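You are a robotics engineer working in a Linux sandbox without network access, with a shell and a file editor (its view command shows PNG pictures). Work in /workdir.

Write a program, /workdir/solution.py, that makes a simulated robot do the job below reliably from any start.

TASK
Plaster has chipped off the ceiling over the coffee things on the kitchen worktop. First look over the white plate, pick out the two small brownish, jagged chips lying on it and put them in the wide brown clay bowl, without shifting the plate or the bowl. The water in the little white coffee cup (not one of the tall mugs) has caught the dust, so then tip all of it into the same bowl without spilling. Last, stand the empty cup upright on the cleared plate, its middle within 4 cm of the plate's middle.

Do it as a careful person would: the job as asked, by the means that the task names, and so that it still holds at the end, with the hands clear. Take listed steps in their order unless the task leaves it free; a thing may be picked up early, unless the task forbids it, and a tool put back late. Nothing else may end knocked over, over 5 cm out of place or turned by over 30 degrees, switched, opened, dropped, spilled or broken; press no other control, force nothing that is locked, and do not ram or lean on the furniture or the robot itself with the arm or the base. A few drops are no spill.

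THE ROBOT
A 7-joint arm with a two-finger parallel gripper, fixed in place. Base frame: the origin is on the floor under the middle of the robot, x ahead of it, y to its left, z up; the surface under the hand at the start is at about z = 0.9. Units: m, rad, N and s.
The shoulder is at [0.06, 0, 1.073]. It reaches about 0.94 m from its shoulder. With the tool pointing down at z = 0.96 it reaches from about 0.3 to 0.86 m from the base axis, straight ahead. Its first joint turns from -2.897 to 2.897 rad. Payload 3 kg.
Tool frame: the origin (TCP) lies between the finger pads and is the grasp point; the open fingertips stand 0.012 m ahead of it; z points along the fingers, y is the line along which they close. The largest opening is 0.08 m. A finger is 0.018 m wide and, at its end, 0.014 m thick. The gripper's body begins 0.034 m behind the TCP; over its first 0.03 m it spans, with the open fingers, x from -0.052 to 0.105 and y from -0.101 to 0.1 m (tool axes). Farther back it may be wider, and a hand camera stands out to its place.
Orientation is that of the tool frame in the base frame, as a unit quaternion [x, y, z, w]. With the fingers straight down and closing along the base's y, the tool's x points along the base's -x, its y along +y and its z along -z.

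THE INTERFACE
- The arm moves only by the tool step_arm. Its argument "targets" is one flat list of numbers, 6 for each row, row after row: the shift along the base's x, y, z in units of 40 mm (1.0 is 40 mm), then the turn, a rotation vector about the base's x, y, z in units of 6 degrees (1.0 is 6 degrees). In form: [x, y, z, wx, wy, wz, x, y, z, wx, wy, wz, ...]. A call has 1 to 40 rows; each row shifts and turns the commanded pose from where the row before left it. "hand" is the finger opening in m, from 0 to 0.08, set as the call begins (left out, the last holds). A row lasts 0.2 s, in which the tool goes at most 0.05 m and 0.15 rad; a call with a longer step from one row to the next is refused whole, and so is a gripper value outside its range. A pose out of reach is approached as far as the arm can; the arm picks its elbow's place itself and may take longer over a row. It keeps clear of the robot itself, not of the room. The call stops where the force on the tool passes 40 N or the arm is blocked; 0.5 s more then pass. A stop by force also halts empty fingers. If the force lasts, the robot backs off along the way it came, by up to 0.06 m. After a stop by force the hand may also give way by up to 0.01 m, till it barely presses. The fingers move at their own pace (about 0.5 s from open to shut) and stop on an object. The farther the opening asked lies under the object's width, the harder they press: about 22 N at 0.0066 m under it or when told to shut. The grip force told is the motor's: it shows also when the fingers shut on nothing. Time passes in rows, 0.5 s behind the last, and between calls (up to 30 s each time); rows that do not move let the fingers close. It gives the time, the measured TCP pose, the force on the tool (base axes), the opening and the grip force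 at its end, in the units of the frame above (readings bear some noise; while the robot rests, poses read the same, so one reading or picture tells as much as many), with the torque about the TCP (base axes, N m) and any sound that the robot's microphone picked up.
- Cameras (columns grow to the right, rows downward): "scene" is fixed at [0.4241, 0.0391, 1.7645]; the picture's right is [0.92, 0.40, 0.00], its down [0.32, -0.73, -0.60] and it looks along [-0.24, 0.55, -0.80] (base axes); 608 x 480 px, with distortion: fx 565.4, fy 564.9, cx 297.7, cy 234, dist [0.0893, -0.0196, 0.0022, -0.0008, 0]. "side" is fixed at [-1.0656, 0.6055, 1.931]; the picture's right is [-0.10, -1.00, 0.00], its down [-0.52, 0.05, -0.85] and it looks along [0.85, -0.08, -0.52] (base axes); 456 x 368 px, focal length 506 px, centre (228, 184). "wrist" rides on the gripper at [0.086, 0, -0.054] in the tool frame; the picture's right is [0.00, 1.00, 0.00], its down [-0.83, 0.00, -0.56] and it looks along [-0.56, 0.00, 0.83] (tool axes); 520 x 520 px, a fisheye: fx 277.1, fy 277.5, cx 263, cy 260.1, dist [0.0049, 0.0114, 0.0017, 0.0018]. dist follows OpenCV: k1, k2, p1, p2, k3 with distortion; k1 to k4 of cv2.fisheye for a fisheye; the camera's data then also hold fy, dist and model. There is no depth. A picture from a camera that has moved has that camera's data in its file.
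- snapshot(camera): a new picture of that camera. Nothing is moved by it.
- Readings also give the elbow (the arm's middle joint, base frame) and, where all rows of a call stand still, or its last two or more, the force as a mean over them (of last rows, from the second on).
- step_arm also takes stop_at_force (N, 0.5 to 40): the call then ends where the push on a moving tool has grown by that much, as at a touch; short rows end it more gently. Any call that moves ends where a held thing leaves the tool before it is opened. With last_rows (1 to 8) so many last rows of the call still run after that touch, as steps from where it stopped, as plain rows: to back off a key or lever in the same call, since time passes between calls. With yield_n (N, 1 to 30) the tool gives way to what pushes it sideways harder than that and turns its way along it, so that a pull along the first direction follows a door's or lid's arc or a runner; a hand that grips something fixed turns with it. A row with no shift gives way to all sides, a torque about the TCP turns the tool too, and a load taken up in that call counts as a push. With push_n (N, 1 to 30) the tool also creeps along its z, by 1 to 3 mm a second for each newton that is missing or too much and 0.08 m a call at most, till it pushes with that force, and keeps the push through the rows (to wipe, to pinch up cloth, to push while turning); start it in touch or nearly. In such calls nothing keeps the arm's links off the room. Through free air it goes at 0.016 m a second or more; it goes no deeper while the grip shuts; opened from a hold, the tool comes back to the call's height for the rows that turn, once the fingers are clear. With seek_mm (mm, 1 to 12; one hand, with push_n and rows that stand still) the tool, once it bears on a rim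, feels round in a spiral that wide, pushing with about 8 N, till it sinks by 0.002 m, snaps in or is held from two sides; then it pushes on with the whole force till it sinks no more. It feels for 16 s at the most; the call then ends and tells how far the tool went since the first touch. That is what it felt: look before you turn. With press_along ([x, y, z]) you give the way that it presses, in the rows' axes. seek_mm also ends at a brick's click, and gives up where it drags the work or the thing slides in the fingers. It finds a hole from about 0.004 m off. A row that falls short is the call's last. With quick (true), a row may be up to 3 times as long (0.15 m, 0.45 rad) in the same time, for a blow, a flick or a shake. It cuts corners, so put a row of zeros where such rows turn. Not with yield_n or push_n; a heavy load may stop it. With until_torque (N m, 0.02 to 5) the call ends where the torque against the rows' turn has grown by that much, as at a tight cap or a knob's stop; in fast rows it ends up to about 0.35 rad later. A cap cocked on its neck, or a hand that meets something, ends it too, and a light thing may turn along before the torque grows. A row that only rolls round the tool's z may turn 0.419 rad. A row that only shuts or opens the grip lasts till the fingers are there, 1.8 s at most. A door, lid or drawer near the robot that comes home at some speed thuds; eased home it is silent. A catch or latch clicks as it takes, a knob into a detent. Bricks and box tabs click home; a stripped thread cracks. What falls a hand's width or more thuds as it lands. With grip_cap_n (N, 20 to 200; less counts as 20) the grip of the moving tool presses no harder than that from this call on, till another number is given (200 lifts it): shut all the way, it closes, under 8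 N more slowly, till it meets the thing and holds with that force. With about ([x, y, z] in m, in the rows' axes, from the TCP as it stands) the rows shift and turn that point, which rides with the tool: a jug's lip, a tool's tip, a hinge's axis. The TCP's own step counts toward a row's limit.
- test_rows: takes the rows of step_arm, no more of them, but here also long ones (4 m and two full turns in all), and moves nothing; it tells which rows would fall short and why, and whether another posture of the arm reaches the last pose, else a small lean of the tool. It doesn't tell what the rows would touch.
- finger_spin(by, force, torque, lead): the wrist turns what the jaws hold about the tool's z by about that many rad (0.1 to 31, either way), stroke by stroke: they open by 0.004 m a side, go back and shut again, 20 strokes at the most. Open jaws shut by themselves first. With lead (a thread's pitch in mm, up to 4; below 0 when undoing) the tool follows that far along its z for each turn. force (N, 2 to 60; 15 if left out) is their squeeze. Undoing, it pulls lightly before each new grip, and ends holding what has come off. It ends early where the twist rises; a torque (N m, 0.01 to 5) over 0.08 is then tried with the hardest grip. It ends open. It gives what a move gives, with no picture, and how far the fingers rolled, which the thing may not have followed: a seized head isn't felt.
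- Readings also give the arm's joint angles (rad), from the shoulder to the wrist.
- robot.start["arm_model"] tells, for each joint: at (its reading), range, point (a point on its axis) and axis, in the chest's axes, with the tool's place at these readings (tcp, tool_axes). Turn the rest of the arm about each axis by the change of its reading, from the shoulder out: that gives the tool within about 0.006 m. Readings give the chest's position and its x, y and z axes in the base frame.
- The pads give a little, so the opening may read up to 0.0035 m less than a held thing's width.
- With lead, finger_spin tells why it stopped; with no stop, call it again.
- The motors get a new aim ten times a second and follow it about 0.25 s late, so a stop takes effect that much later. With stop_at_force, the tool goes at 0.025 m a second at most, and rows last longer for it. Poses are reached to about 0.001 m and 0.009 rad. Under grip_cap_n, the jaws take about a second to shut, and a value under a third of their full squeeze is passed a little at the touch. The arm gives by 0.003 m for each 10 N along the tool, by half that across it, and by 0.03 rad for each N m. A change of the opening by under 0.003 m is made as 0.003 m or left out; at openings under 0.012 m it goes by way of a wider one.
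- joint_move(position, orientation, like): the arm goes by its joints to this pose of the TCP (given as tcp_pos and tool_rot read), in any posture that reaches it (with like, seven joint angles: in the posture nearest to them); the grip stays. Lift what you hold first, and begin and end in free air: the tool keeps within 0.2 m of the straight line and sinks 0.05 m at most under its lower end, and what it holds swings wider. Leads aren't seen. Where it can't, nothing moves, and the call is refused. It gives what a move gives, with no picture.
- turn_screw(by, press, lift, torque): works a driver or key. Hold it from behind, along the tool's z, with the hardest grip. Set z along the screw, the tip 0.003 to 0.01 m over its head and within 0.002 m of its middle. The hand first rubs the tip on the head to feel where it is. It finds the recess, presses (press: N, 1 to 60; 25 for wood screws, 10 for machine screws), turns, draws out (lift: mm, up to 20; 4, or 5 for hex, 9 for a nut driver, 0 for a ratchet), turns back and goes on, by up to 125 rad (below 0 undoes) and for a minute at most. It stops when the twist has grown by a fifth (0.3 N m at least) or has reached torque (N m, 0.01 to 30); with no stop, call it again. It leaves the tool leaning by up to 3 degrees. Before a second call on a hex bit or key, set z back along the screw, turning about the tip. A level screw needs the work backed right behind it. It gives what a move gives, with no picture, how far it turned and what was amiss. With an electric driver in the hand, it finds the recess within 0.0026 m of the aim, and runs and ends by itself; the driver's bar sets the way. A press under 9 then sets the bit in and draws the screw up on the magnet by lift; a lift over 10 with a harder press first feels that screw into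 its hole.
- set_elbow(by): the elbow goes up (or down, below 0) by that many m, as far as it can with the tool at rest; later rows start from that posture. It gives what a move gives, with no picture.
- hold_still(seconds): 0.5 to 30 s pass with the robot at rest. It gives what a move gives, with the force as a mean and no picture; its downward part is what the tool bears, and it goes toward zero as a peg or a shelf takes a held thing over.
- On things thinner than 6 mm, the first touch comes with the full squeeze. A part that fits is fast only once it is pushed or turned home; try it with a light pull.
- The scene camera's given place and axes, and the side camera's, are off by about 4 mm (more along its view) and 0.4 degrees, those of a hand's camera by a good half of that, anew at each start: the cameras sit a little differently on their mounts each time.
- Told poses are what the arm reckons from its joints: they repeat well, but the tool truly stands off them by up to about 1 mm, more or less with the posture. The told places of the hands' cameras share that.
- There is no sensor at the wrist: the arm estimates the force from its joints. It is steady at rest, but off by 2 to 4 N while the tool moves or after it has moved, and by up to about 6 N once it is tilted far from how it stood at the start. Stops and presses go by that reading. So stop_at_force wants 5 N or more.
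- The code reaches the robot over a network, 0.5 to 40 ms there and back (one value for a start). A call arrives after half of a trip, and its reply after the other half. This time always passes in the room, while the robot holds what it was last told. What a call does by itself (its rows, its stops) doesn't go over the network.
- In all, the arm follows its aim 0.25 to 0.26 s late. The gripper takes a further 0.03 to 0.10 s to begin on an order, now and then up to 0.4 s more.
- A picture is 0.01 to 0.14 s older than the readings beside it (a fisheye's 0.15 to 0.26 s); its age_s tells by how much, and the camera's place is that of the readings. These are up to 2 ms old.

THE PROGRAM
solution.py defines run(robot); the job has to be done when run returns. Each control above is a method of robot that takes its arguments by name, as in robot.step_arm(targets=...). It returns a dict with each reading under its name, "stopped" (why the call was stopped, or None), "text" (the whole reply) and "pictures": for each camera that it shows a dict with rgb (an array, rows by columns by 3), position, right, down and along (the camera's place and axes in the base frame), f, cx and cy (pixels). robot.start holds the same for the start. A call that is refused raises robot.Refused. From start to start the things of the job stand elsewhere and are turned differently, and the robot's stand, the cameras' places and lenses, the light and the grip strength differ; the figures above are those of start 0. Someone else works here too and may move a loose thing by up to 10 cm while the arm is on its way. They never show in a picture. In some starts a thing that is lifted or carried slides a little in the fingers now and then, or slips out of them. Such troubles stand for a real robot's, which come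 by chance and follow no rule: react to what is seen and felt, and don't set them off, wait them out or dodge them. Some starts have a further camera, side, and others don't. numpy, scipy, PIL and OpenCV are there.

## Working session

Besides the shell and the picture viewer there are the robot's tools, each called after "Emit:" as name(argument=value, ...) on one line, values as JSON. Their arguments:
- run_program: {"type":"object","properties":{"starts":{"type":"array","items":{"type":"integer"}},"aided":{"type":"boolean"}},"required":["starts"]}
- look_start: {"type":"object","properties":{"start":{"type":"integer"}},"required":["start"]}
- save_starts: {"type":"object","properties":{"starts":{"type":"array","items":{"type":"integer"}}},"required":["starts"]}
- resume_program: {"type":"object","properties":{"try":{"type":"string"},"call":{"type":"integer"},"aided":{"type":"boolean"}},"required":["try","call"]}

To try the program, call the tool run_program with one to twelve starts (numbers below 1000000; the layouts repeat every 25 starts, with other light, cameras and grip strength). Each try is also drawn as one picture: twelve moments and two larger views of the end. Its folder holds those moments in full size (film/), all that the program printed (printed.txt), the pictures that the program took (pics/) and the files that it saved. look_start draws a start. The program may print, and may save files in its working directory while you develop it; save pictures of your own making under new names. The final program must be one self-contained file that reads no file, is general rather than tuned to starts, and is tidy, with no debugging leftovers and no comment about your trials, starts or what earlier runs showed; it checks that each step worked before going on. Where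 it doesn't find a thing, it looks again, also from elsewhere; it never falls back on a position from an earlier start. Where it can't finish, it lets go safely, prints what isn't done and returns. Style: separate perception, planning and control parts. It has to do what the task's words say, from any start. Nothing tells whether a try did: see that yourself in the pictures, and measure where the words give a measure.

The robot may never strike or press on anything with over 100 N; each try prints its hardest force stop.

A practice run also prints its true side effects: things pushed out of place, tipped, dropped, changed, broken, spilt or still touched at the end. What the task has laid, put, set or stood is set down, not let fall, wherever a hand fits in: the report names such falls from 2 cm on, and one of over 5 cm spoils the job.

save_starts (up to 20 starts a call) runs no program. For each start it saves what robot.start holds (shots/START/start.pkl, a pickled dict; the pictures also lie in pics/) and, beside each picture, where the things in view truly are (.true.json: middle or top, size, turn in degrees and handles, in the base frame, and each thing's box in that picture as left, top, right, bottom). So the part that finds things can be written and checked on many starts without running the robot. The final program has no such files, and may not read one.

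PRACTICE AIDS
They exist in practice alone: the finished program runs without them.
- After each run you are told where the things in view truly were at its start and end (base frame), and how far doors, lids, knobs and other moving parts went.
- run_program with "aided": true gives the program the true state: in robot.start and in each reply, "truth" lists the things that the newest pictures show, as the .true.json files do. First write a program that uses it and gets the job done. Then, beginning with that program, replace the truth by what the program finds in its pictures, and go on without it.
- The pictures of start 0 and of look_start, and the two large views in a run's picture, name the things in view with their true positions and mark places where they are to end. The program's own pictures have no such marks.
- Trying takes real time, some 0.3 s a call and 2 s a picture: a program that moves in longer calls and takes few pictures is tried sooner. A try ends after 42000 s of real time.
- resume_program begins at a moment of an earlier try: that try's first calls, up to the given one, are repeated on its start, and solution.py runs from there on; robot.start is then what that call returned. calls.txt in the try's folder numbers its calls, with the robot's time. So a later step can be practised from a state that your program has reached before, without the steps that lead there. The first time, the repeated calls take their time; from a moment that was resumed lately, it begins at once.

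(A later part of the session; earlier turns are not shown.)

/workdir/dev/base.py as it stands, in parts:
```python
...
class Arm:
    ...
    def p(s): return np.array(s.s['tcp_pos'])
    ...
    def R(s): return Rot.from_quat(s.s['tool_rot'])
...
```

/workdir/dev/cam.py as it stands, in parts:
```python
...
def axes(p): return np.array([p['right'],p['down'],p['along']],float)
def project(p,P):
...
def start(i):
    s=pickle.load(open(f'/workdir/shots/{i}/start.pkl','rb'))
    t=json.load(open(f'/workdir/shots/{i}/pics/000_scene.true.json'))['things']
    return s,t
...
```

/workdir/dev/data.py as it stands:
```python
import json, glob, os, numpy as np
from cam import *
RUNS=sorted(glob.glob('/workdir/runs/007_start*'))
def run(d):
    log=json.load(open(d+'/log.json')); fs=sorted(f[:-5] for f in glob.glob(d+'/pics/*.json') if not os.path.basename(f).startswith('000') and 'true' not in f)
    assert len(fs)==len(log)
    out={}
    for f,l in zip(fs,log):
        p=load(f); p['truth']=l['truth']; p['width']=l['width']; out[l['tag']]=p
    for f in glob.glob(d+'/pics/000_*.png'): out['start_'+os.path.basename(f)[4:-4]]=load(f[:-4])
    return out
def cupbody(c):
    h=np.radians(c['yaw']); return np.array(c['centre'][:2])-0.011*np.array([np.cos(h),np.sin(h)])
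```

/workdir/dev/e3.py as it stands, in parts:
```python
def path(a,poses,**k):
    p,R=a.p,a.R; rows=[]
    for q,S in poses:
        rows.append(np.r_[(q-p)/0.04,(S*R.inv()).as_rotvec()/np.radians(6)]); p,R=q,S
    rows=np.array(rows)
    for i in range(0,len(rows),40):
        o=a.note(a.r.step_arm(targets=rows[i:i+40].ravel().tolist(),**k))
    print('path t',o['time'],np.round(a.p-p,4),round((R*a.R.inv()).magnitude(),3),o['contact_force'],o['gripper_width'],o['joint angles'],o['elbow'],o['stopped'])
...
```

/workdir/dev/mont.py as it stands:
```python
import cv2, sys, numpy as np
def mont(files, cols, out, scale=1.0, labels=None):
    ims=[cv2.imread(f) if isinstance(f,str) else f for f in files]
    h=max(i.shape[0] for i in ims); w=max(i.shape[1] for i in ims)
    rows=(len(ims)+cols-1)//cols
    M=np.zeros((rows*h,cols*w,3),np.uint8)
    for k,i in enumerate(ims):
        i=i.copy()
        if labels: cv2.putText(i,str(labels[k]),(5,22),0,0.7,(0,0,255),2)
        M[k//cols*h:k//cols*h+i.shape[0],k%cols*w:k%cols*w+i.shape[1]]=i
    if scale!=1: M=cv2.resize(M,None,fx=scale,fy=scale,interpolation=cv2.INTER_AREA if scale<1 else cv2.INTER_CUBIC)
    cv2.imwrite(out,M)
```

View /workdir/v/a.png

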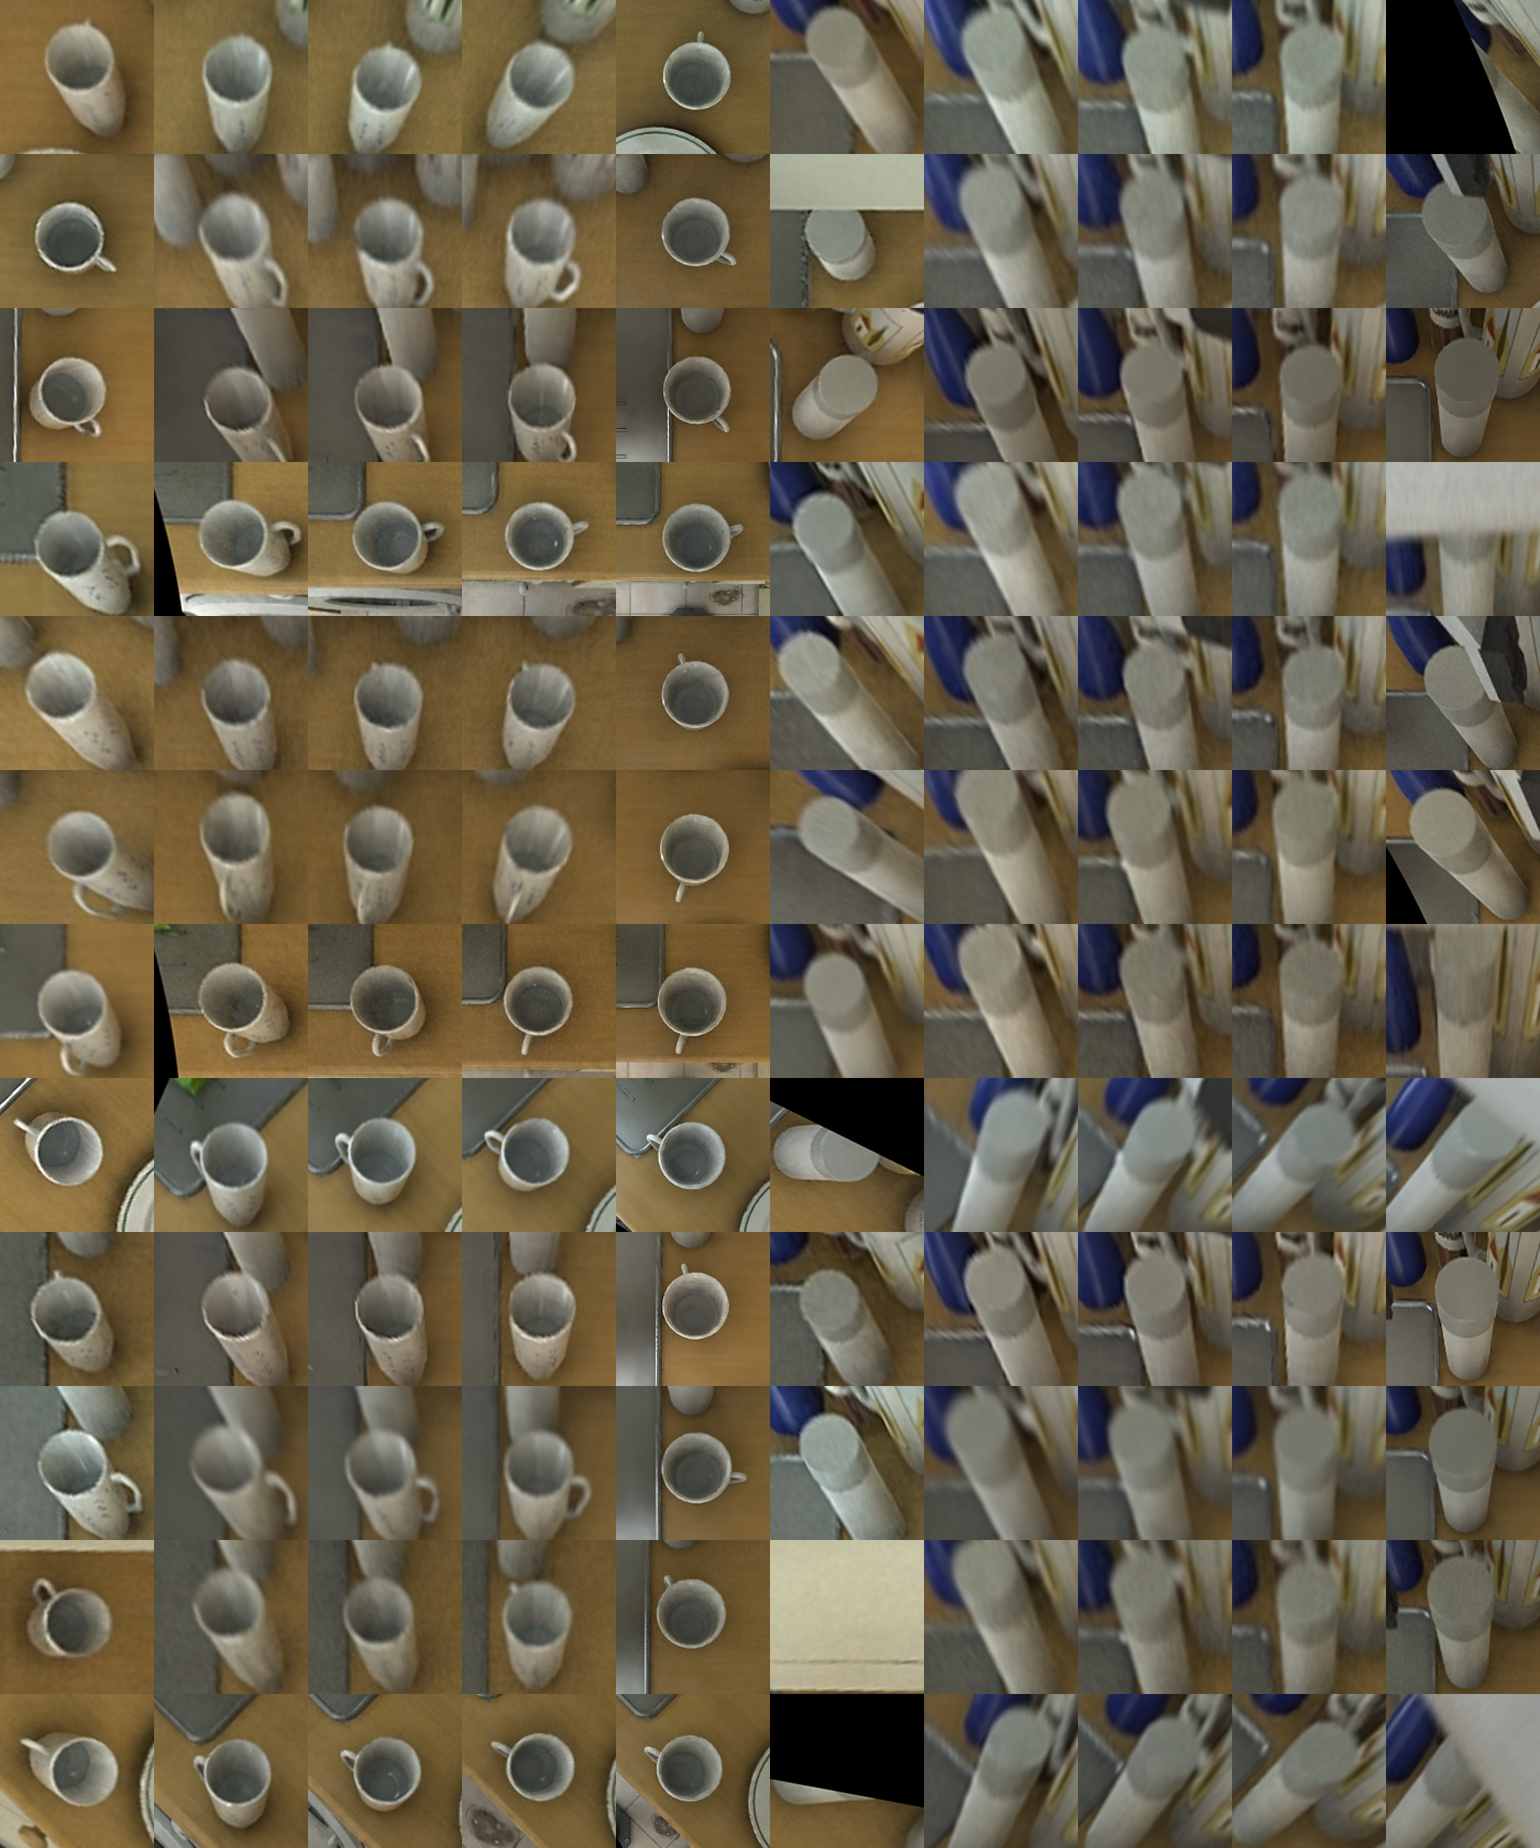

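```bash
cd /workdir; python3 - <<'E'
import sys; sys.path.insert(0,'dev')
from data import *
from scipy.spatial.transform import Rotation as Rot
np.set_printoptions(precision=3,suppress=True,linewidth=200)
for i in list(range(0,40,2)):
    s,t=start(i); w=s['pictures']['wrist']; R=Rot.from_quat(s['tool_rot']).as_matrix()
    sc=s['pictures']['scene']
    print(i,R.T@(np.array(w['position'])-s['tcp_pos']),R.T@w['along'],w['f'],w.get('model'),w['rgb'].shape[:2],'|',sc['f'],sc.get('model'),sc['rgb'].shape[:2],'side' in s['pictures'],np.array(s['tcp_pos']),np.array([a for a in t if a['name']=='side plate'][0]['centre'][:2]))
E
```

```text
0 [ 0.086 -0.    -0.055] [-0.564  0.001  0.826] 277.1 fisheye (520, 520) | 565.4 radial (480, 608) True [-0.048  0.385  1.265] [0.21 0.53]
2 [ 0.085  0.    -0.056] [-0.562  0.001  0.827] 277.1 fisheye (520, 520) | 583.9 radial (480, 608) True [0.24  0.338 1.266] [0.26 0.53]
4 [ 0.085 -0.    -0.055] [-0.562 -0.002  0.827] 277.1 fisheye (520, 520) | 539.9 radial (480, 608) True [0.358 0.281 1.295] [0.26 0.48]
6 [ 0.086  0.    -0.055] [-0.561 -0.002  0.828] 277.1 fisheye (520, 520) | 543.0 radial (480, 608) True [0.38  0.201 1.279] [0.16 0.58]
8 [ 0.086 -0.    -0.056] [-0.562 -0.001  0.827] 277.1 fisheye (520, 520) | 626.7 radial (480, 608) True [-0.115  0.471  1.21 ] [0.26 0.58]
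10 [ 0.085 -0.    -0.055] [-0.563 -0.002  0.826] 277.1 fisheye (520, 520) | 597.2 radial (480, 608) True [0.202 0.425 1.23 ] [0.26 0.53]
12 [ 0.085 -0.    -0.056] [-0.563  0.     0.827] 277.1 fisheye (520, 520) | 578.2 radial (480, 608) True [0.493 0.173 1.272] [0.21 0.53]
14 [ 0.086  0.001 -0.056] [-0.563 -0.001  0.826] 277.1 fisheye (520, 520) | 647.7 radial (480, 608) True [0.13  0.448 1.332] [0.21 0.53]
16 [ 0.086  0.    -0.055] [-0.562  0.     0.827] 277.1 fisheye (520, 520) | 568.4 radial (480, 608) True [0.346 0.434 1.234] [0.21 0.58]
18 [ 0.086  0.    -0.055] [-0.562 -0.001  0.827] 277.1 fisheye (520, 520) | 647.7 radial (480, 608) True [0.422 0.362 1.303] [0.26 0.53]
20 [ 0.086  0.001 -0.055] [-0.564 -0.     0.826] 277.1 fisheye (520, 520) | 545.6 radial (480, 608) True [-0.06   0.478  1.244] [0.21 0.48]
22 [ 0.086 -0.    -0.055] [-0.562 -0.     0.827] 277.1 fisheye (520, 520) | 610.8 radial (480, 608) True [0.242 0.481 1.251] [0.26 0.58]
24 [ 0.085 -0.    -0.055] [-0.563  0.     0.827] 277.1 fisheye (520, 520) | 647.7 radial (480, 608) True [0.472 0.155 1.325] [0.594 0.226]
26 [ 0.086  0.    -0.055] [-0.562  0.001  0.827] 277.1 fisheye (520, 520) | 510.5 radial (480, 608) True [0.275 0.355 1.272] [0.16 0.58]
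28 [ 0.085 -0.001 -0.055] [-0.563  0.     0.826] 277.1 fisheye (520, 520) | 594.9 radial (480, 608) True [0.011 0.489 1.278] [0.26 0.53]
30 [ 0.085 -0.    -0.055] [-0.563 -0.001  0.827] 277.1 fisheye (520, 520) | 596.7 radial (480, 608) True [0.055 0.463 1.322] [0.26 0.53]
32 [ 0.085 -0.001 -0.056] [-0.561 -0.     0.828] 277.1 fisheye (520, 520) | 556.8 radial (480, 608) True [0.281 0.247 1.328] [0.21 0.53]
34 [ 0.086 -0.001 -0.056] [-0.562 -0.     0.827] 277.1 fisheye (520, 520) | 647.7 radial (480, 608) True [0.321 0.262 1.238] [0.21 0.58]
36 [ 0.085  0.    -0.056] [-0.562 -0.     0.827] 277.1 fisheye (520, 520) | 541.6 radial (480, 608) True [0.415 0.246 1.313] [0.26 0.58]
38 [ 0.085 -0.    -0.055] [-0.564 -0.001  0.826] 277.1 fisheye (520, 520) | 563.5 radial (480, 608) True [0.433 0.219 1.296] [0.21 0.48]
```

```bash
cd /workdir; mkdir -p src; cat > src/a_head.py <<'E'
import numpy as np
import cv2
from scipy.spatial.transform import Rotation
E
python3 - <<'E'
import sys; sys.path.insert(0,'dev')
from data import *
np.set_printoptions(precision=2,suppress=True,linewidth=200)
def feat(p,P):
    uv=project(p,P).astype(np.float32); h,w=p['rgb'].shape[:2]
    ok=(uv[:,0]>2)&(uv[:,0]<w-3)&(uv[:,1]>2)&(uv[:,1]<h-3)
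    if ok.mean()<0.9: return None
    c=np.log(cv2.remap(cv2.GaussianBlur(p['rgb'].astype(np.float32),(0,0),1),uv[None,:,0],uv[None,:,1],1)[0]+6)
    return np.median(np.c_[c[:,1],c[:,0]-c[:,2],c[:,0]-c[:,1],2*c[:,1]-c[:,0]-c[:,2]],0)
def ring(c,r,z): a=np.linspace(0,6.28,60); return np.c_[c[0]+r*np.cos(a),c[1]+r*np.sin(a),np.full(60,z)]
out={}
def add(k,p,t):
    g=lambda n:[a for a in t if a['name']==n][0]
    for n,P in (('plate',ring(g('side plate')['centre'],0.07,0.912)),('wood',ring(g('side plate')['centre'],0.125,0.9)),('bowl',ring(g('clay bowl')['centre'],0.06,0.955)),('cup',ring(cupbody(g('coffee cup')),0.015,0.952))):
        f=feat(p,P)
        if f is not None: out.setdefault((k,n),[]).append(f)
for i in range(40):
    s,t=start(i); add('scene',s['pictures']['scene'],t)
for d in RUNS:
    r=run(d)
    for k in ('survey1',): add('wrist',r[k],sum(r[k]['truth'].values(),[]))
for k,v in out.items(): print(k,len(v),np.min(v,0),np.median(v,0),np.max(v,0))
E
```

```text
('scene', 'plate') 40 [ 5.07 -0.05 -0.1   0.04] [ 5.25  0.09 -0.    0.09] [5.37 0.17 0.04 0.15]
('scene', 'wood') 40 [4.55 0.64 0.12 0.29] [4.76 0.77 0.21 0.35] [4.91 0.87 0.25 0.42]
('scene', 'bowl') 40 [ 3.98  0.06  0.   -0.15] [ 4.25  0.85  0.47 -0.09] [4.73 1.02 0.52 0.05]
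('scene', 'cup') 40 [ 4.23 -0.12 -0.12  0.07] [ 4.67  0.06 -0.02  0.1 ] [5.13 0.19 0.05 0.14]
('wrist', 'plate') 12 [ 5.03  0.02 -0.04  0.08] [5.13 0.11 0.01 0.09] [5.26 0.19 0.05 0.14]
('wrist', 'wood') 12 [4.55 0.69 0.17 0.33] [4.63 0.8  0.23 0.35] [4.76 0.89 0.27 0.39]
('wrist', 'bowl') 12 [ 4.06  0.85  0.45 -0.1 ] [ 4.13  0.93  0.49 -0.08] [ 4.28  1.04  0.55 -0.03]
('wrist', 'cup') 12 [ 4.32 -0.02 -0.06  0.08] [ 4.64  0.08 -0.    0.1 ] [4.86 0.16 0.04 0.14]
```

```bash
cd /workdir; cat > src/a_head.py <<'E'
"""Clear two plaster chips into the clay bowl, empty the coffee cup there, stand the cup on the plate."""
from dataclasses import dataclass
from itertools import product

import cv2
import numpy as np
from scipy.spatial.transform import Rotation

# The worktop and the crockery (m); heights count from the floor.
WORKTOP = 0.90
PLATE_RADIUS, PLATE_RIM = 0.095, WORKTOP + 0.017
WELL_RADIUS, WELL_FLOOR = 0.055, WORKTOP + 0.007
BOWL_RADIUS, BOWL_RIM = 0.098, WORKTOP + 0.061
BOWL_FLOOR_RADIUS, BOWL_FLOOR = 0.040, WORKTOP + 0.006
CUP_RADIUS, CUP_HEIGHT, HANDLE_REACH = 0.030, 0.052, 0.052
CHIP_HEIGHT = 0.007

# The robot (m); boxes are (low corner, high corner) in the tool frame.
SHOULDER = np.array([0.06, 0.0, 1.073])
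CAMERA_IN_TOOL = np.array([0.086, 0.0, -0.055])
FINGERTIP = 0.012
FULL_OPENING = 0.08
UP = np.array([0.0, 0.0, 1.0])


def heading(angle):
    return np.array([np.cos(angle), np.sin(angle)])


def azimuth(vector):
    return float(np.arctan2(vector[1], vector[0]))


def wrap(angle):
    return (angle + np.pi) % (2 * np.pi) - np.pi


def at(xy, z):
    """Points over xy (one or many) at height z."""
    xy = np.asarray(xy, float)[..., :2]
    return np.concatenate([xy, np.broadcast_to(z, xy.shape[:-1])[..., None]], axis=-1)


def apart(a, b):
    """Level distance between points."""
    return np.linalg.norm(np.asarray(a)[..., :2] - np.asarray(b)[..., :2], axis=-1)


@dataclass
class Pose:
    position: np.ndarray
    rotation: Rotation

    def to_base(self, points):
        return np.asarray(points) @ self.rotation.as_matrix().T + self.position

    def to_local(self, points):
        return (np.asarray(points) - self.position) @ self.rotation.as_matrix()

    def shifted(self, by):
        return Pose(self.position + by, self.rotation)

E
cat > src/b_perception.py <<'E'

# ---------------------------------------------------------------- perception

LIGHT, WARM, RED, SEEN = range(4)
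AROUND = np.linspace(0, 2 * np.pi, 90, endpoint=False)


class Picture:
    """A calibrated picture, sampled at points of the base frame.

    Its layers are log brightness, log red over blue, log red over green, and whether a pixel shows the room.
    """

    def __init__(self, data, tool=None, opening=FULL_OPENING, offset=np.zeros(3)):
        self.data = data
        self.tool = tool
        self.position = np.array(data["position"], float)
        self.axes = np.array([data["right"], data["down"], data["along"]], float)
        rgb = cv2.GaussianBlur(np.asarray(data["rgb"], np.float32), (0, 0), 0.7)
        red, green, blue = cv2.split(np.log(rgb + 6))
        seen = (cv2.erode(rgb.max(axis=2), np.ones((3, 3))) > 3).astype(np.float32)
        if tool is not None:
            self._hide_hand(seen, opening)
            self.position += tool.rotation.apply(offset)
        self.layers = cv2.merge([green, red - blue, red - green, seen])

    def _hide_hand(self, seen, opening):
        half = opening / 2
        parts = [[(x, y, z) for x, z in ((0.034, -0.034), (-0.05, -0.03), (0.034, -0.09)) for y in (y0, y0 + 0.04)]
                 for y0 in np.arange(-0.12, 0.1, 0.04)]
        for side in (-1, 1):
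            tip = product((-0.012, 0.012), (half - 0.002, half + 0.016), (FINGERTIP + 0.002, -0.012))
            root = product((-0.012, 0.016), (half + 0.01, half + 0.036), (-0.034,))
            parts.append([(x, side * y, z) for x, y, z in (*tip, *root)])
        for part in parts:
            self.hide(self.tool.to_base(part), seen)

    def hide(self, points, seen):
        cv2.fillConvexPoly(seen, cv2.convexHull(self.project(points).round().astype(np.int32)), 0)

    def project(self, points):
        x, y, z = np.moveaxis((np.asarray(points) - self.position) @ self.axes.T, -1, 0)
        k = self.data.get("dist")
        if self.data.get("model") == "fisheye":
            r = np.hypot(x, y) + 1e-9
            angle = np.arctan2(r, z)
            scale = angle * np.polyval([*k[3::-1], 1], angle ** 2) / r
            u, v = x * scale, y * scale
        else:
            depth = np.maximum(z, 0.7 * np.hypot(x, y) + 1e-6)
            u, v = x / depth, y / depth
            if k is not None:
                r2 = u * u + v * v
                scale = np.polyval([k[4], k[1], k[0], 1], r2)
                u, v = (u * scale + 2 * k[2] * u * v + k[3] * (r2 + 2 * u * u),
                        v * scale + 2 * k[3] * u * v + k[2] * (r2 + 2 * v * v))
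        f = self.data["f"]
        return np.stack([f * u + self.data["cx"], self.data.get("fy", f) * v + self.data["cy"]], axis=-1)

    def sample(self, points):
        """The layers at a two-dimensional array of points, as [layer, row, column]."""
        pixels = self.project(points).astype(np.float32)
        values = cv2.remap(self.layers, pixels, None, cv2.INTER_LINEAR, borderMode=cv2.BORDER_REPLICATE)
        inside = ((pixels > 0) & (pixels < np.array(self.layers.shape[1::-1]) - 1)).all(axis=-1)
        values[..., SEEN] = inside & (values[..., SEEN] > 0.99)
        return np.moveaxis(values, -1, 0).copy()


def grid(centre, half, step):
    ticks = np.arange(-round(half / step), round(half / step) + 1) * step
    return np.stack(np.meshgrid(centre[0] + ticks, centre[1] + ticks), axis=-1)


def ramp(value, low, high):
    return np.clip((value - low) / (high - low), 0, 1)


def white(layers):
    return ramp(layers[WARM], 0.55, 0.35) * ramp(layers[LIGHT], 3.3, 3.8) * layers[SEEN]


def clay(layers):
    return ramp(layers[RED], 0.30, 0.40) * ramp(layers[WARM], 0.45, 0.65) * layers[SEEN]


@dataclass
class Vessel:
    """A round thing: its rim, its colour, and edges as (radius, layer, sign of the outward change)."""
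    name: str
    rim: float
    colour: object
    edges: tuple
    step: float
    least_score: float


PLATE = Vessel("plate", PLATE_RIM, white, ((PLATE_RADIUS, WARM, 1),), 0.003, 0.3)
BOWL = Vessel("bowl", BOWL_RIM, clay, ((BOWL_RADIUS, RED, -1),), 0.004, 0.2)
CUP = Vessel("cup", WORKTOP + CUP_HEIGHT, white,
             ((CUP_RADIUS, LIGHT, -1), (CUP_RADIUS - 0.004, LIGHT, 1)), 0.0015, 0.2)


def likeness(picture, vessel, places):
    """For each place of a grid, how well the vessel's rim and colour show around it (0 to 1)."""
    layers = picture.sample(at(places, vessel.rim))
    outer = vessel.edges[0][0]
    offsets = grid((0, 0), outer + 2 * vessel.step, vessel.step)
    radius = np.linalg.norm(offsets, axis=-1) + 1e-9
    seen = cv2.erode(layers[SEEN], np.ones((5, 5)))
    score = 0
    for edge, layer, sign in vessel.edges:
        smooth = cv2.GaussianBlur(layers[layer], (0, 0), 0.7)
        slope = np.array(np.gradient(smooth)[::-1])
        slope *= seen / (np.hypot(*slope) + 0.025)
        ring = np.exp(-0.5 * ((radius - edge) / (0.7 * vessel.step)) ** 2)
        for axis in range(2):
            score += sign * cv2.filter2D(slope[axis], -1, ring * offsets[..., axis] / radius / ring.sum())
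    disc = radius < 0.85 * outer
    colour = cv2.filter2D(vessel.colour(layers), -1, disc / disc.sum())
    return np.maximum(score / len(vessel.edges), 0) * colour


def spot(pictures, vessel, centre, half):
    """Likely places of a vessel within a square, best first, as (score, place)."""
    places = grid(centre, half + vessel.edges[0][0], vessel.step)
    score = np.mean([likeness(picture, vessel, places) for picture in pictures], axis=0)
    peaks = (score == cv2.dilate(score, np.ones((25, 25)))) & (score > 0.05)
    return sorted(zip(score[peaks], places[peaks]), key=lambda found: -found[0])

E
cat > dev/build.sh <<'E'
cd /workdir; cat src/[a-z]_*.py > dev/sol.py
E
sh dev/build.sh; cat > dev/t1.py <<'E'
import sys,time; sys.path.insert(0,'/workdir/dev')
from data import *; import sol as S
from scipy.spatial.transform import Rotation as Rot
np.set_printoptions(precision=2,suppress=True,linewidth=200)
for i in range(40):
    s,t=start(i); g=lambda n:[a for a in t if a['name']==n]
    line=f'{i:2d}'
    t0=time.time()
    for cam in ('scene','side'):
        if cam not in s['pictures']: continue
        p=S.Picture(s['pictures'][cam])
        for v,tr in ((S.PLATE,g('side plate')[0]['centre']),(S.BOWL,g('clay bowl')[0]['centre']),(S.CUP,cupbody(g('coffee cup')[0]))):
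            if v is S.CUP: c=S.spot([p],v,g('side plate')[0]['centre'],0.4)
            else: c=S.spot([p],v,(0.2,0.2),0.8)
            good=[(a,S.apart(b,tr)) for a,b in c if S.apart(b,tr)<0.03]; bad=[a for a,b in c if S.apart(b,tr)>=0.03]
            line+=f' | {v.name[0]} '+(f'{good[0][0]:.2f} {good[0][1]*1000:2.0f}' if good else '  --   ')+f' /{bad[0] if bad else 0:.2f}'
    print(line,round(time.time()-t0,1))
E
python3 dev/t1.py
```

```text
 0 | p 0.85  7 /0.30 | b 0.65  4 /0.11 | c 0.50  8 /0.22 | p 0.82  8 /0.37 | b 0.41  6 /0.21 | c 0.36  8 /0.16 0.5
 1 | p 0.87  8 /0.34 | b   --    /0.14 | c 0.61 12 /0.18 | p 0.86  3 /0.27 | b 0.71  3 /0.11 | c 0.55  4 /0.22 0.5
 2 | p 0.86  3 /0.37 | b 0.63  6 /0.00 | c 0.56  1 /0.23 | p 0.86  3 /0.31 | b 0.52  4 /0.13 | c 0.51  6 /0.19 0.5
 3 | p 0.87  4 /0.27 | b 0.55  1 /0.14 | c 0.70  3 /0.21 | p 0.84  4 /0.27 | b 0.67  5 /0.09 | c 0.60  7 /0.22 0.5
 4 | p 0.86  2 /0.30 | b 0.41  2 /0.09 | c 0.62  2 /0.20 | p 0.82  7 /0.42 | b 0.56  4 /0.05 | c 0.46  6 /0.18 0.5
 5 | p 0.80 15 /0.30 | b 0.41 23 /0.18 | c 0.36 15 /0.17 | p 0.82  0 /0.34 | b 0.59  2 /0.07 | c 0.21  4 /0.20 0.5
 6 | p 0.88  9 /0.32 | b 0.55  8 /0.14 | c 0.65  5 /0.21 | p 0.80 12 /0.36 | b 0.50 15 /0.10 | c 0.40  7 /0.15 0.5
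 7 | p 0.85  6 /0.29 | b 0.53  8 /0.00 | c 0.52  5 /0.23 | p 0.84  7 /0.36 | b 0.61  3 /0.00 | c 0.38  6 /0.21 0.5
 8 | p 0.83 13 /0.29 | b 0.63 10 /0.11 | c 0.46 12 /0.21 | p 0.30 19 /0.41 | b 0.56 16 /0.15 | c 0.42 15 /0.18 0.5
 9 | p 0.84  4 /0.27 | b 0.60  5 /0.00 | c 0.61  5 /0.21 | p 0.82 11 /0.35 | b 0.56 14 /0.08 | c 0.43  9 /0.23 0.5
10 | p 0.86  3 /0.32 | b 0.56  2 /0.07 | c 0.49  6 /0.20 | p 0.84  3 /0.29 | b 0.47  6 /0.07 | c 0.53  4 /0.19 0.5
11 | p 0.82 14 /0.26 | b 0.60 16 /0.11 | c 0.52  9 /0.18 | p 0.84  4 /0.29 | b 0.31  4 /0.00 | c 0.47  3 /0.17 0.5
12 | p 0.87  1 /0.31 | b 0.49  2 /0.18 | c 0.62  2 /0.18 | p 0.81  6 /0.30 | b 0.38  8 /0.07 | c 0.38  6 /0.19 0.5
13 | p 0.88  7 /0.32 | b 0.40  9 /0.11 | c 0.63  9 /0.23 | p 0.80  3 /0.32 | b 0.44  7 /0.21 | c 0.32  4 /0.17 0.5
14 | p 0.86 13 /0.33 | b 0.50 13 /0.00 | c 0.57 12 /0.20 | p 0.84  3 /0.25 | b 0.66  4 /0.14 | c 0.47  8 /0.20 0.5
15 | p 0.85  9 /0.30 | b 0.49 12 /0.19 | c 0.60  5 /0.18 | p 0.80 13 /0.33 | b 0.50 18 /0.09 | c 0.42  5 /0.19 0.5
16 | p 0.86  6 /0.30 | b 0.53  7 /0.19 | c 0.59  5 /0.19 | p 0.82  4 /0.29 | b 0.52  4 /0.08 | c 0.46  2 /0.19 0.5
17 | p 0.86  2 /0.32 | b 0.49  1 /0.17 | c 0.56  5 /0.18 | p 0.82  4 /0.32 | b 0.40  3 /0.18 | c 0.48  7 /0.19 0.5
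18 | p 0.85  9 /0.31 | b 0.49 15 /0.12 | c 0.59  5 /0.22 | p 0.87  4 /0.31 | b 0.55  2 /0.00 | c 0.66  4 /0.22 0.5
19 | p 0.85  6 /0.30 | b 0.49 11 /0.20 | c 0.58  5 /0.19 | p 0.77  3 /0.30 | b 0.56  4 /0.06 | c 0.46  3 /0.19 0.5
20 | p 0.85  5 /0.26 | b 0.72  6 /0.08 | c 0.59  2 /0.20 | p 0.81  2 /0.31 | b 0.45  3 /0.07 | c 0.30  4 /0.18 0.5
21 | p 0.84  5 /0.32 | b 0.47  6 /0.20 | c 0.60  6 /0.23 | p 0.85  4 /0.32 | b 0.61  3 /0.06 | c 0.40  8 /0.21 0.5
22 | p 0.87  4 /0.25 | b 0.60  5 /0.06 | c 0.51  7 /0.20 | p 0.83  6 /0.29 | b 0.51 14 /0.21 | c 0.44  3 /0.21 0.5
23 | p 0.86  6 /0.32 | b 0.48  4 /0.14 | c 0.58  3 /0.21 | p 0.85  1 /0.25 | b 0.66  1 /0.08 | c 0.51  5 /0.18 0.5
24 | p 0.84  5 /0.29 | b 0.52  7 /0.00 | c 0.53  1 /0.19 | p 0.83  4 /0.30 | b 0.51  4 /0.06 | c 0.40  4 /0.19 0.5
25 | p 0.84  8 /0.29 | b 0.62  6 /0.10 | c 0.51  8 /0.21 | p 0.81 11 /0.33 | b 0.53 16 /0.13 | c 0.32  8 /0.16 0.5
26 | p 0.86  2 /0.36 | b 0.52  1 /0.14 | c 0.62  3 /0.17 | p 0.81  4 /0.36 | b 0.48  9 /0.12 | c 0.43  3 /0.21 0.5
27 | p 0.86 11 /0.32 | b 0.50 11 /0.20 | c 0.51 13 /0.22 | p 0.81  8 /0.32 | b 0.54  8 /0.09 | c 0.41 10 /0.20 0.5
28 | p 0.87  6 /0.26 | b 0.62  3 /0.09 | c 0.55 12 /0.22 | p 0.83  7 /0.30 | b   --    /0.06 | c 0.41  4 /0.19 0.5
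29 | p 0.83 16 /0.33 | b 0.08 22 /0.16 | c 0.47 13 /0.21 | p 0.85  4 /0.27 | b 0.42  6 /0.00 | c 0.59  1 /0.18 0.5
30 | p 0.86  4 /0.39 | b 0.58  8 /0.10 | c 0.50  1 /0.18 | p 0.86  3 /0.28 | b 0.70  2 /0.08 | c 0.54  2 /0.19 0.5
31 | p 0.85  7 /0.33 | b 0.59 10 /0.16 | c 0.53  7 /0.21 | p 0.84  5 /0.26 | b 0.09  3 /0.08 | c 0.43  8 /0.18 0.4
32 | p 0.87  6 /0.28 | b 0.62  8 /0.16 | c 0.60  5 /0.20 | p 0.84  7 /0.33 | b 0.58  9 /0.15 | c 0.39  7 /0.18 0.5
33 | p 0.85  6 /0.31 | b 0.55  7 /0.17 | c 0.56  2 /0.20 | p 0.81  3 /0.32 | b 0.45  7 /0.12 | c 0.36  0 /0.18 0.5
34 | p 0.87 11 /0.27 | b 0.52 12 /0.16 | c 0.54 14 /0.18 | p 0.82  6 /0.37 | b 0.56  7 /0.17 | c 0.44  1 /0.24 0.4
35 | p 0.85  0 /0.39 | b 0.54  4 /0.12 | c 0.60  3 /0.25 | p 0.85  3 /0.30 | b 0.70  2 /0.10 | c 0.59  5 /0.25 0.4
36 | p 0.85  8 /0.30 | b 0.58  7 /0.14 | c 0.64  3 /0.20 | p 0.76  4 /0.32 | b 0.47  8 /0.21 | c 0.32  5 /0.20 0.5
37 | p 0.87  5 /0.29 | b 0.53  7 /0.15 | c 0.63  8 /0.19 | p 0.85  6 /0.27 | b 0.57  5 /0.11 | c 0.47  2 /0.19 0.4
38 | p 0.86  9 /0.31 | b 0.49 10 /0.20 | c 0.60  7 /0.19 | p 0.83 11 /0.30 | b 0.52 11 /0.14 | c 0.53  9 /0.19 0.5
39 | p 0.87  9 /0.32 | b 0.45 11 /0.17 | c 0.61 10 /0.19 | p 0.82  3 /0.33 | b 0.50  2 /0.12 | c 0.42  5 /0.18 0.4
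```

```bash
cd /workdir; cat >> dev/data.py <<'E'
def toolpose(p):
    """tool pose reconstructed from a wrist picture's camera data"""
    from scipy.spatial.transform import Rotation as Rot
    import sol as S
    a=np.radians(34.25); C=np.array([[0,1,0],[-np.cos(a),0,-np.sin(a)],[-np.sin(a),0,np.cos(a)]])
    R=Rot.from_matrix(axes(p).T@C)
    return S.Pose(np.array(p['position'])-R.apply([0.0855,0,-0.0553]),R)
def wp(p,width=None,offset=np.zeros(3)):
    import sol as S
    return S.Picture(p,toolpose(p),p.get('width',0.08) if width is None else width,offset)
E
python3 - <<'E'
import sys; sys.path.insert(0,'dev')
from mont import *; from data import *; import sol as S
ims=[]
r=run(RUNS[4])
for k in ('survey1','cup2'):
    P=wp(r[k]); im=r[k]['rgb'][...,::-1].copy(); im[P.layers[...,3]<0.5,2]=255; ims.append(im)
import glob
fs=sorted(glob.glob('runs/006_start16/pics/*wrist.png'))+sorted(glob.glob('runs/004_start0/pics/*wrist.png')); print(fs)
for f in fs:
    if '000_' not in f: ims.append(cv2.imread(f))
mont(ims,5,'v/a.png',0.75)
E
cat runs/006_start16/calls.txt | cut -c1-110 | head -50
```

```text
['runs/006_start16/pics/000_wrist.png', 'runs/006_start16/pics/004_wrist.png', 'runs/006_start16/pics/006_wrist.png', 'runs/006_start16/pics/008_wrist.png', 'runs/006_start16/pics/010_wrist.png', 'runs/006_start16/pics/013_wrist.png', 'runs/006_start16/pics/016_wrist.png', 'runs/006_start16/pics/018_wrist.png', 'runs/006_start16/pics/026_wrist.png', 'runs/006_start16/pics/032_wrist.png', 'runs/006_start16/pics/036_wrist.png', 'runs/006_start16/pics/040_wrist.png', 'runs/006_start16/pics/044_wrist.png', 'runs/006_start16/pics/048_wrist.png', 'runs/006_start16/pics/052_wrist.png', 'runs/006_start16/pics/056_wrist.png', 'runs/006_start16/pics/060_wrist.png', 'runs/006_start16/pics/065_wrist.png',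 'runs/006_start16/pics/071_wrist.png', 'runs/006_start16/pics/073_wrist.png', 'runs/006_start16/pics/076_wrist.png', 'runs/004_start0/pics/000_wrist.png', 'runs/004_start0/pics/023_wrist.png', 'runs/004_start0/pics/028_wrist.png', 'runs/004_start0/pics/030_wrist.png', 'runs/004_start0/pics/032_wrist.png', 'runs/004_start0/pics/035_wrist.png', 'runs/004_start0/pics/037_wrist.png', 'runs/004_start0/pics/045_wrist.png', 'runs/004_start0/pics/047_wrist.png', 'runs/004_start0/pics/052_wrist.png', 'runs/004_start0/pics/054_wrist.png', 'runs/004_start0/pics/056_wrist.png', 'runs/004_start0/pics/058_wrist.png', 'runs/004_start0/pics/061_wrist.png', 'runs/004_start0/pics/069_wrist.png', 'runs/004_start0/pics/071_wrist.png', 'runs/004_start0/pics/075_wrist.png', 'runs/004_start0/pics/077_wrist.png', 'runs/004_start0/pics/079_wrist.png', 'runs/004_start0/pics/081_wrist.png', 'runs/004_start0/pics/084_wrist.png', 'runs/004_start0/pics/088_wrist.png', 'runs/004_start0/pics/090_wrist.png']
1 6.3 s step_arm
2 7.1 s step_arm
3 7.1 s snapshot
4 9.0 s step_arm
5 9.0 s snapshot
6 9.9 s step_arm
7 9.9 s snapshot
8 10.9 s step_arm
9 10.9 s snapshot
10 13.0 s step_arm
11 13.0 s snapshot
12 13.0 s snapshot
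13 14.9 s step_arm
14 14.9 s snapshot
15 17.7 s step_arm
16 17.7 s snapshot
17 26.2 s step_arm
18 28.9 s step_arm
19 29.6 s step_arm
20 33.1 s step_arm
21 33.9 s step_arm
22 33.9 s snapshot
23 33.9 s snapshot
24 33.9 s test_rows
25 37.5 s step_arm
26 37.5 s snapshot
27 37.5 s snapshot
28 37.5 s snapshot
29 39.5 s step_arm
30 39.5 s snapshot
31 39.5 s snapshot
32 39.5 s snapshot
33 41.4 s step_arm
34 41.4 s snapshot
35 41.5 s snapshot
36 41.5 s snapshot
37 43.0 s step_arm
38 43.0 s snapshot
39 43.0 s snapshot
40 43.0 s snapshot
41 44.5 s step_arm
42 44.5 s snapshot
43 44.6 s snapshot
44 44.6 s snapshot
45 46.1 s step_arm
46 46.1 s snapshot
47 46.1 s snapshot
48 46.1 s snapshot
49 47.7 s step_arm
50 47.7 s snapshot
```

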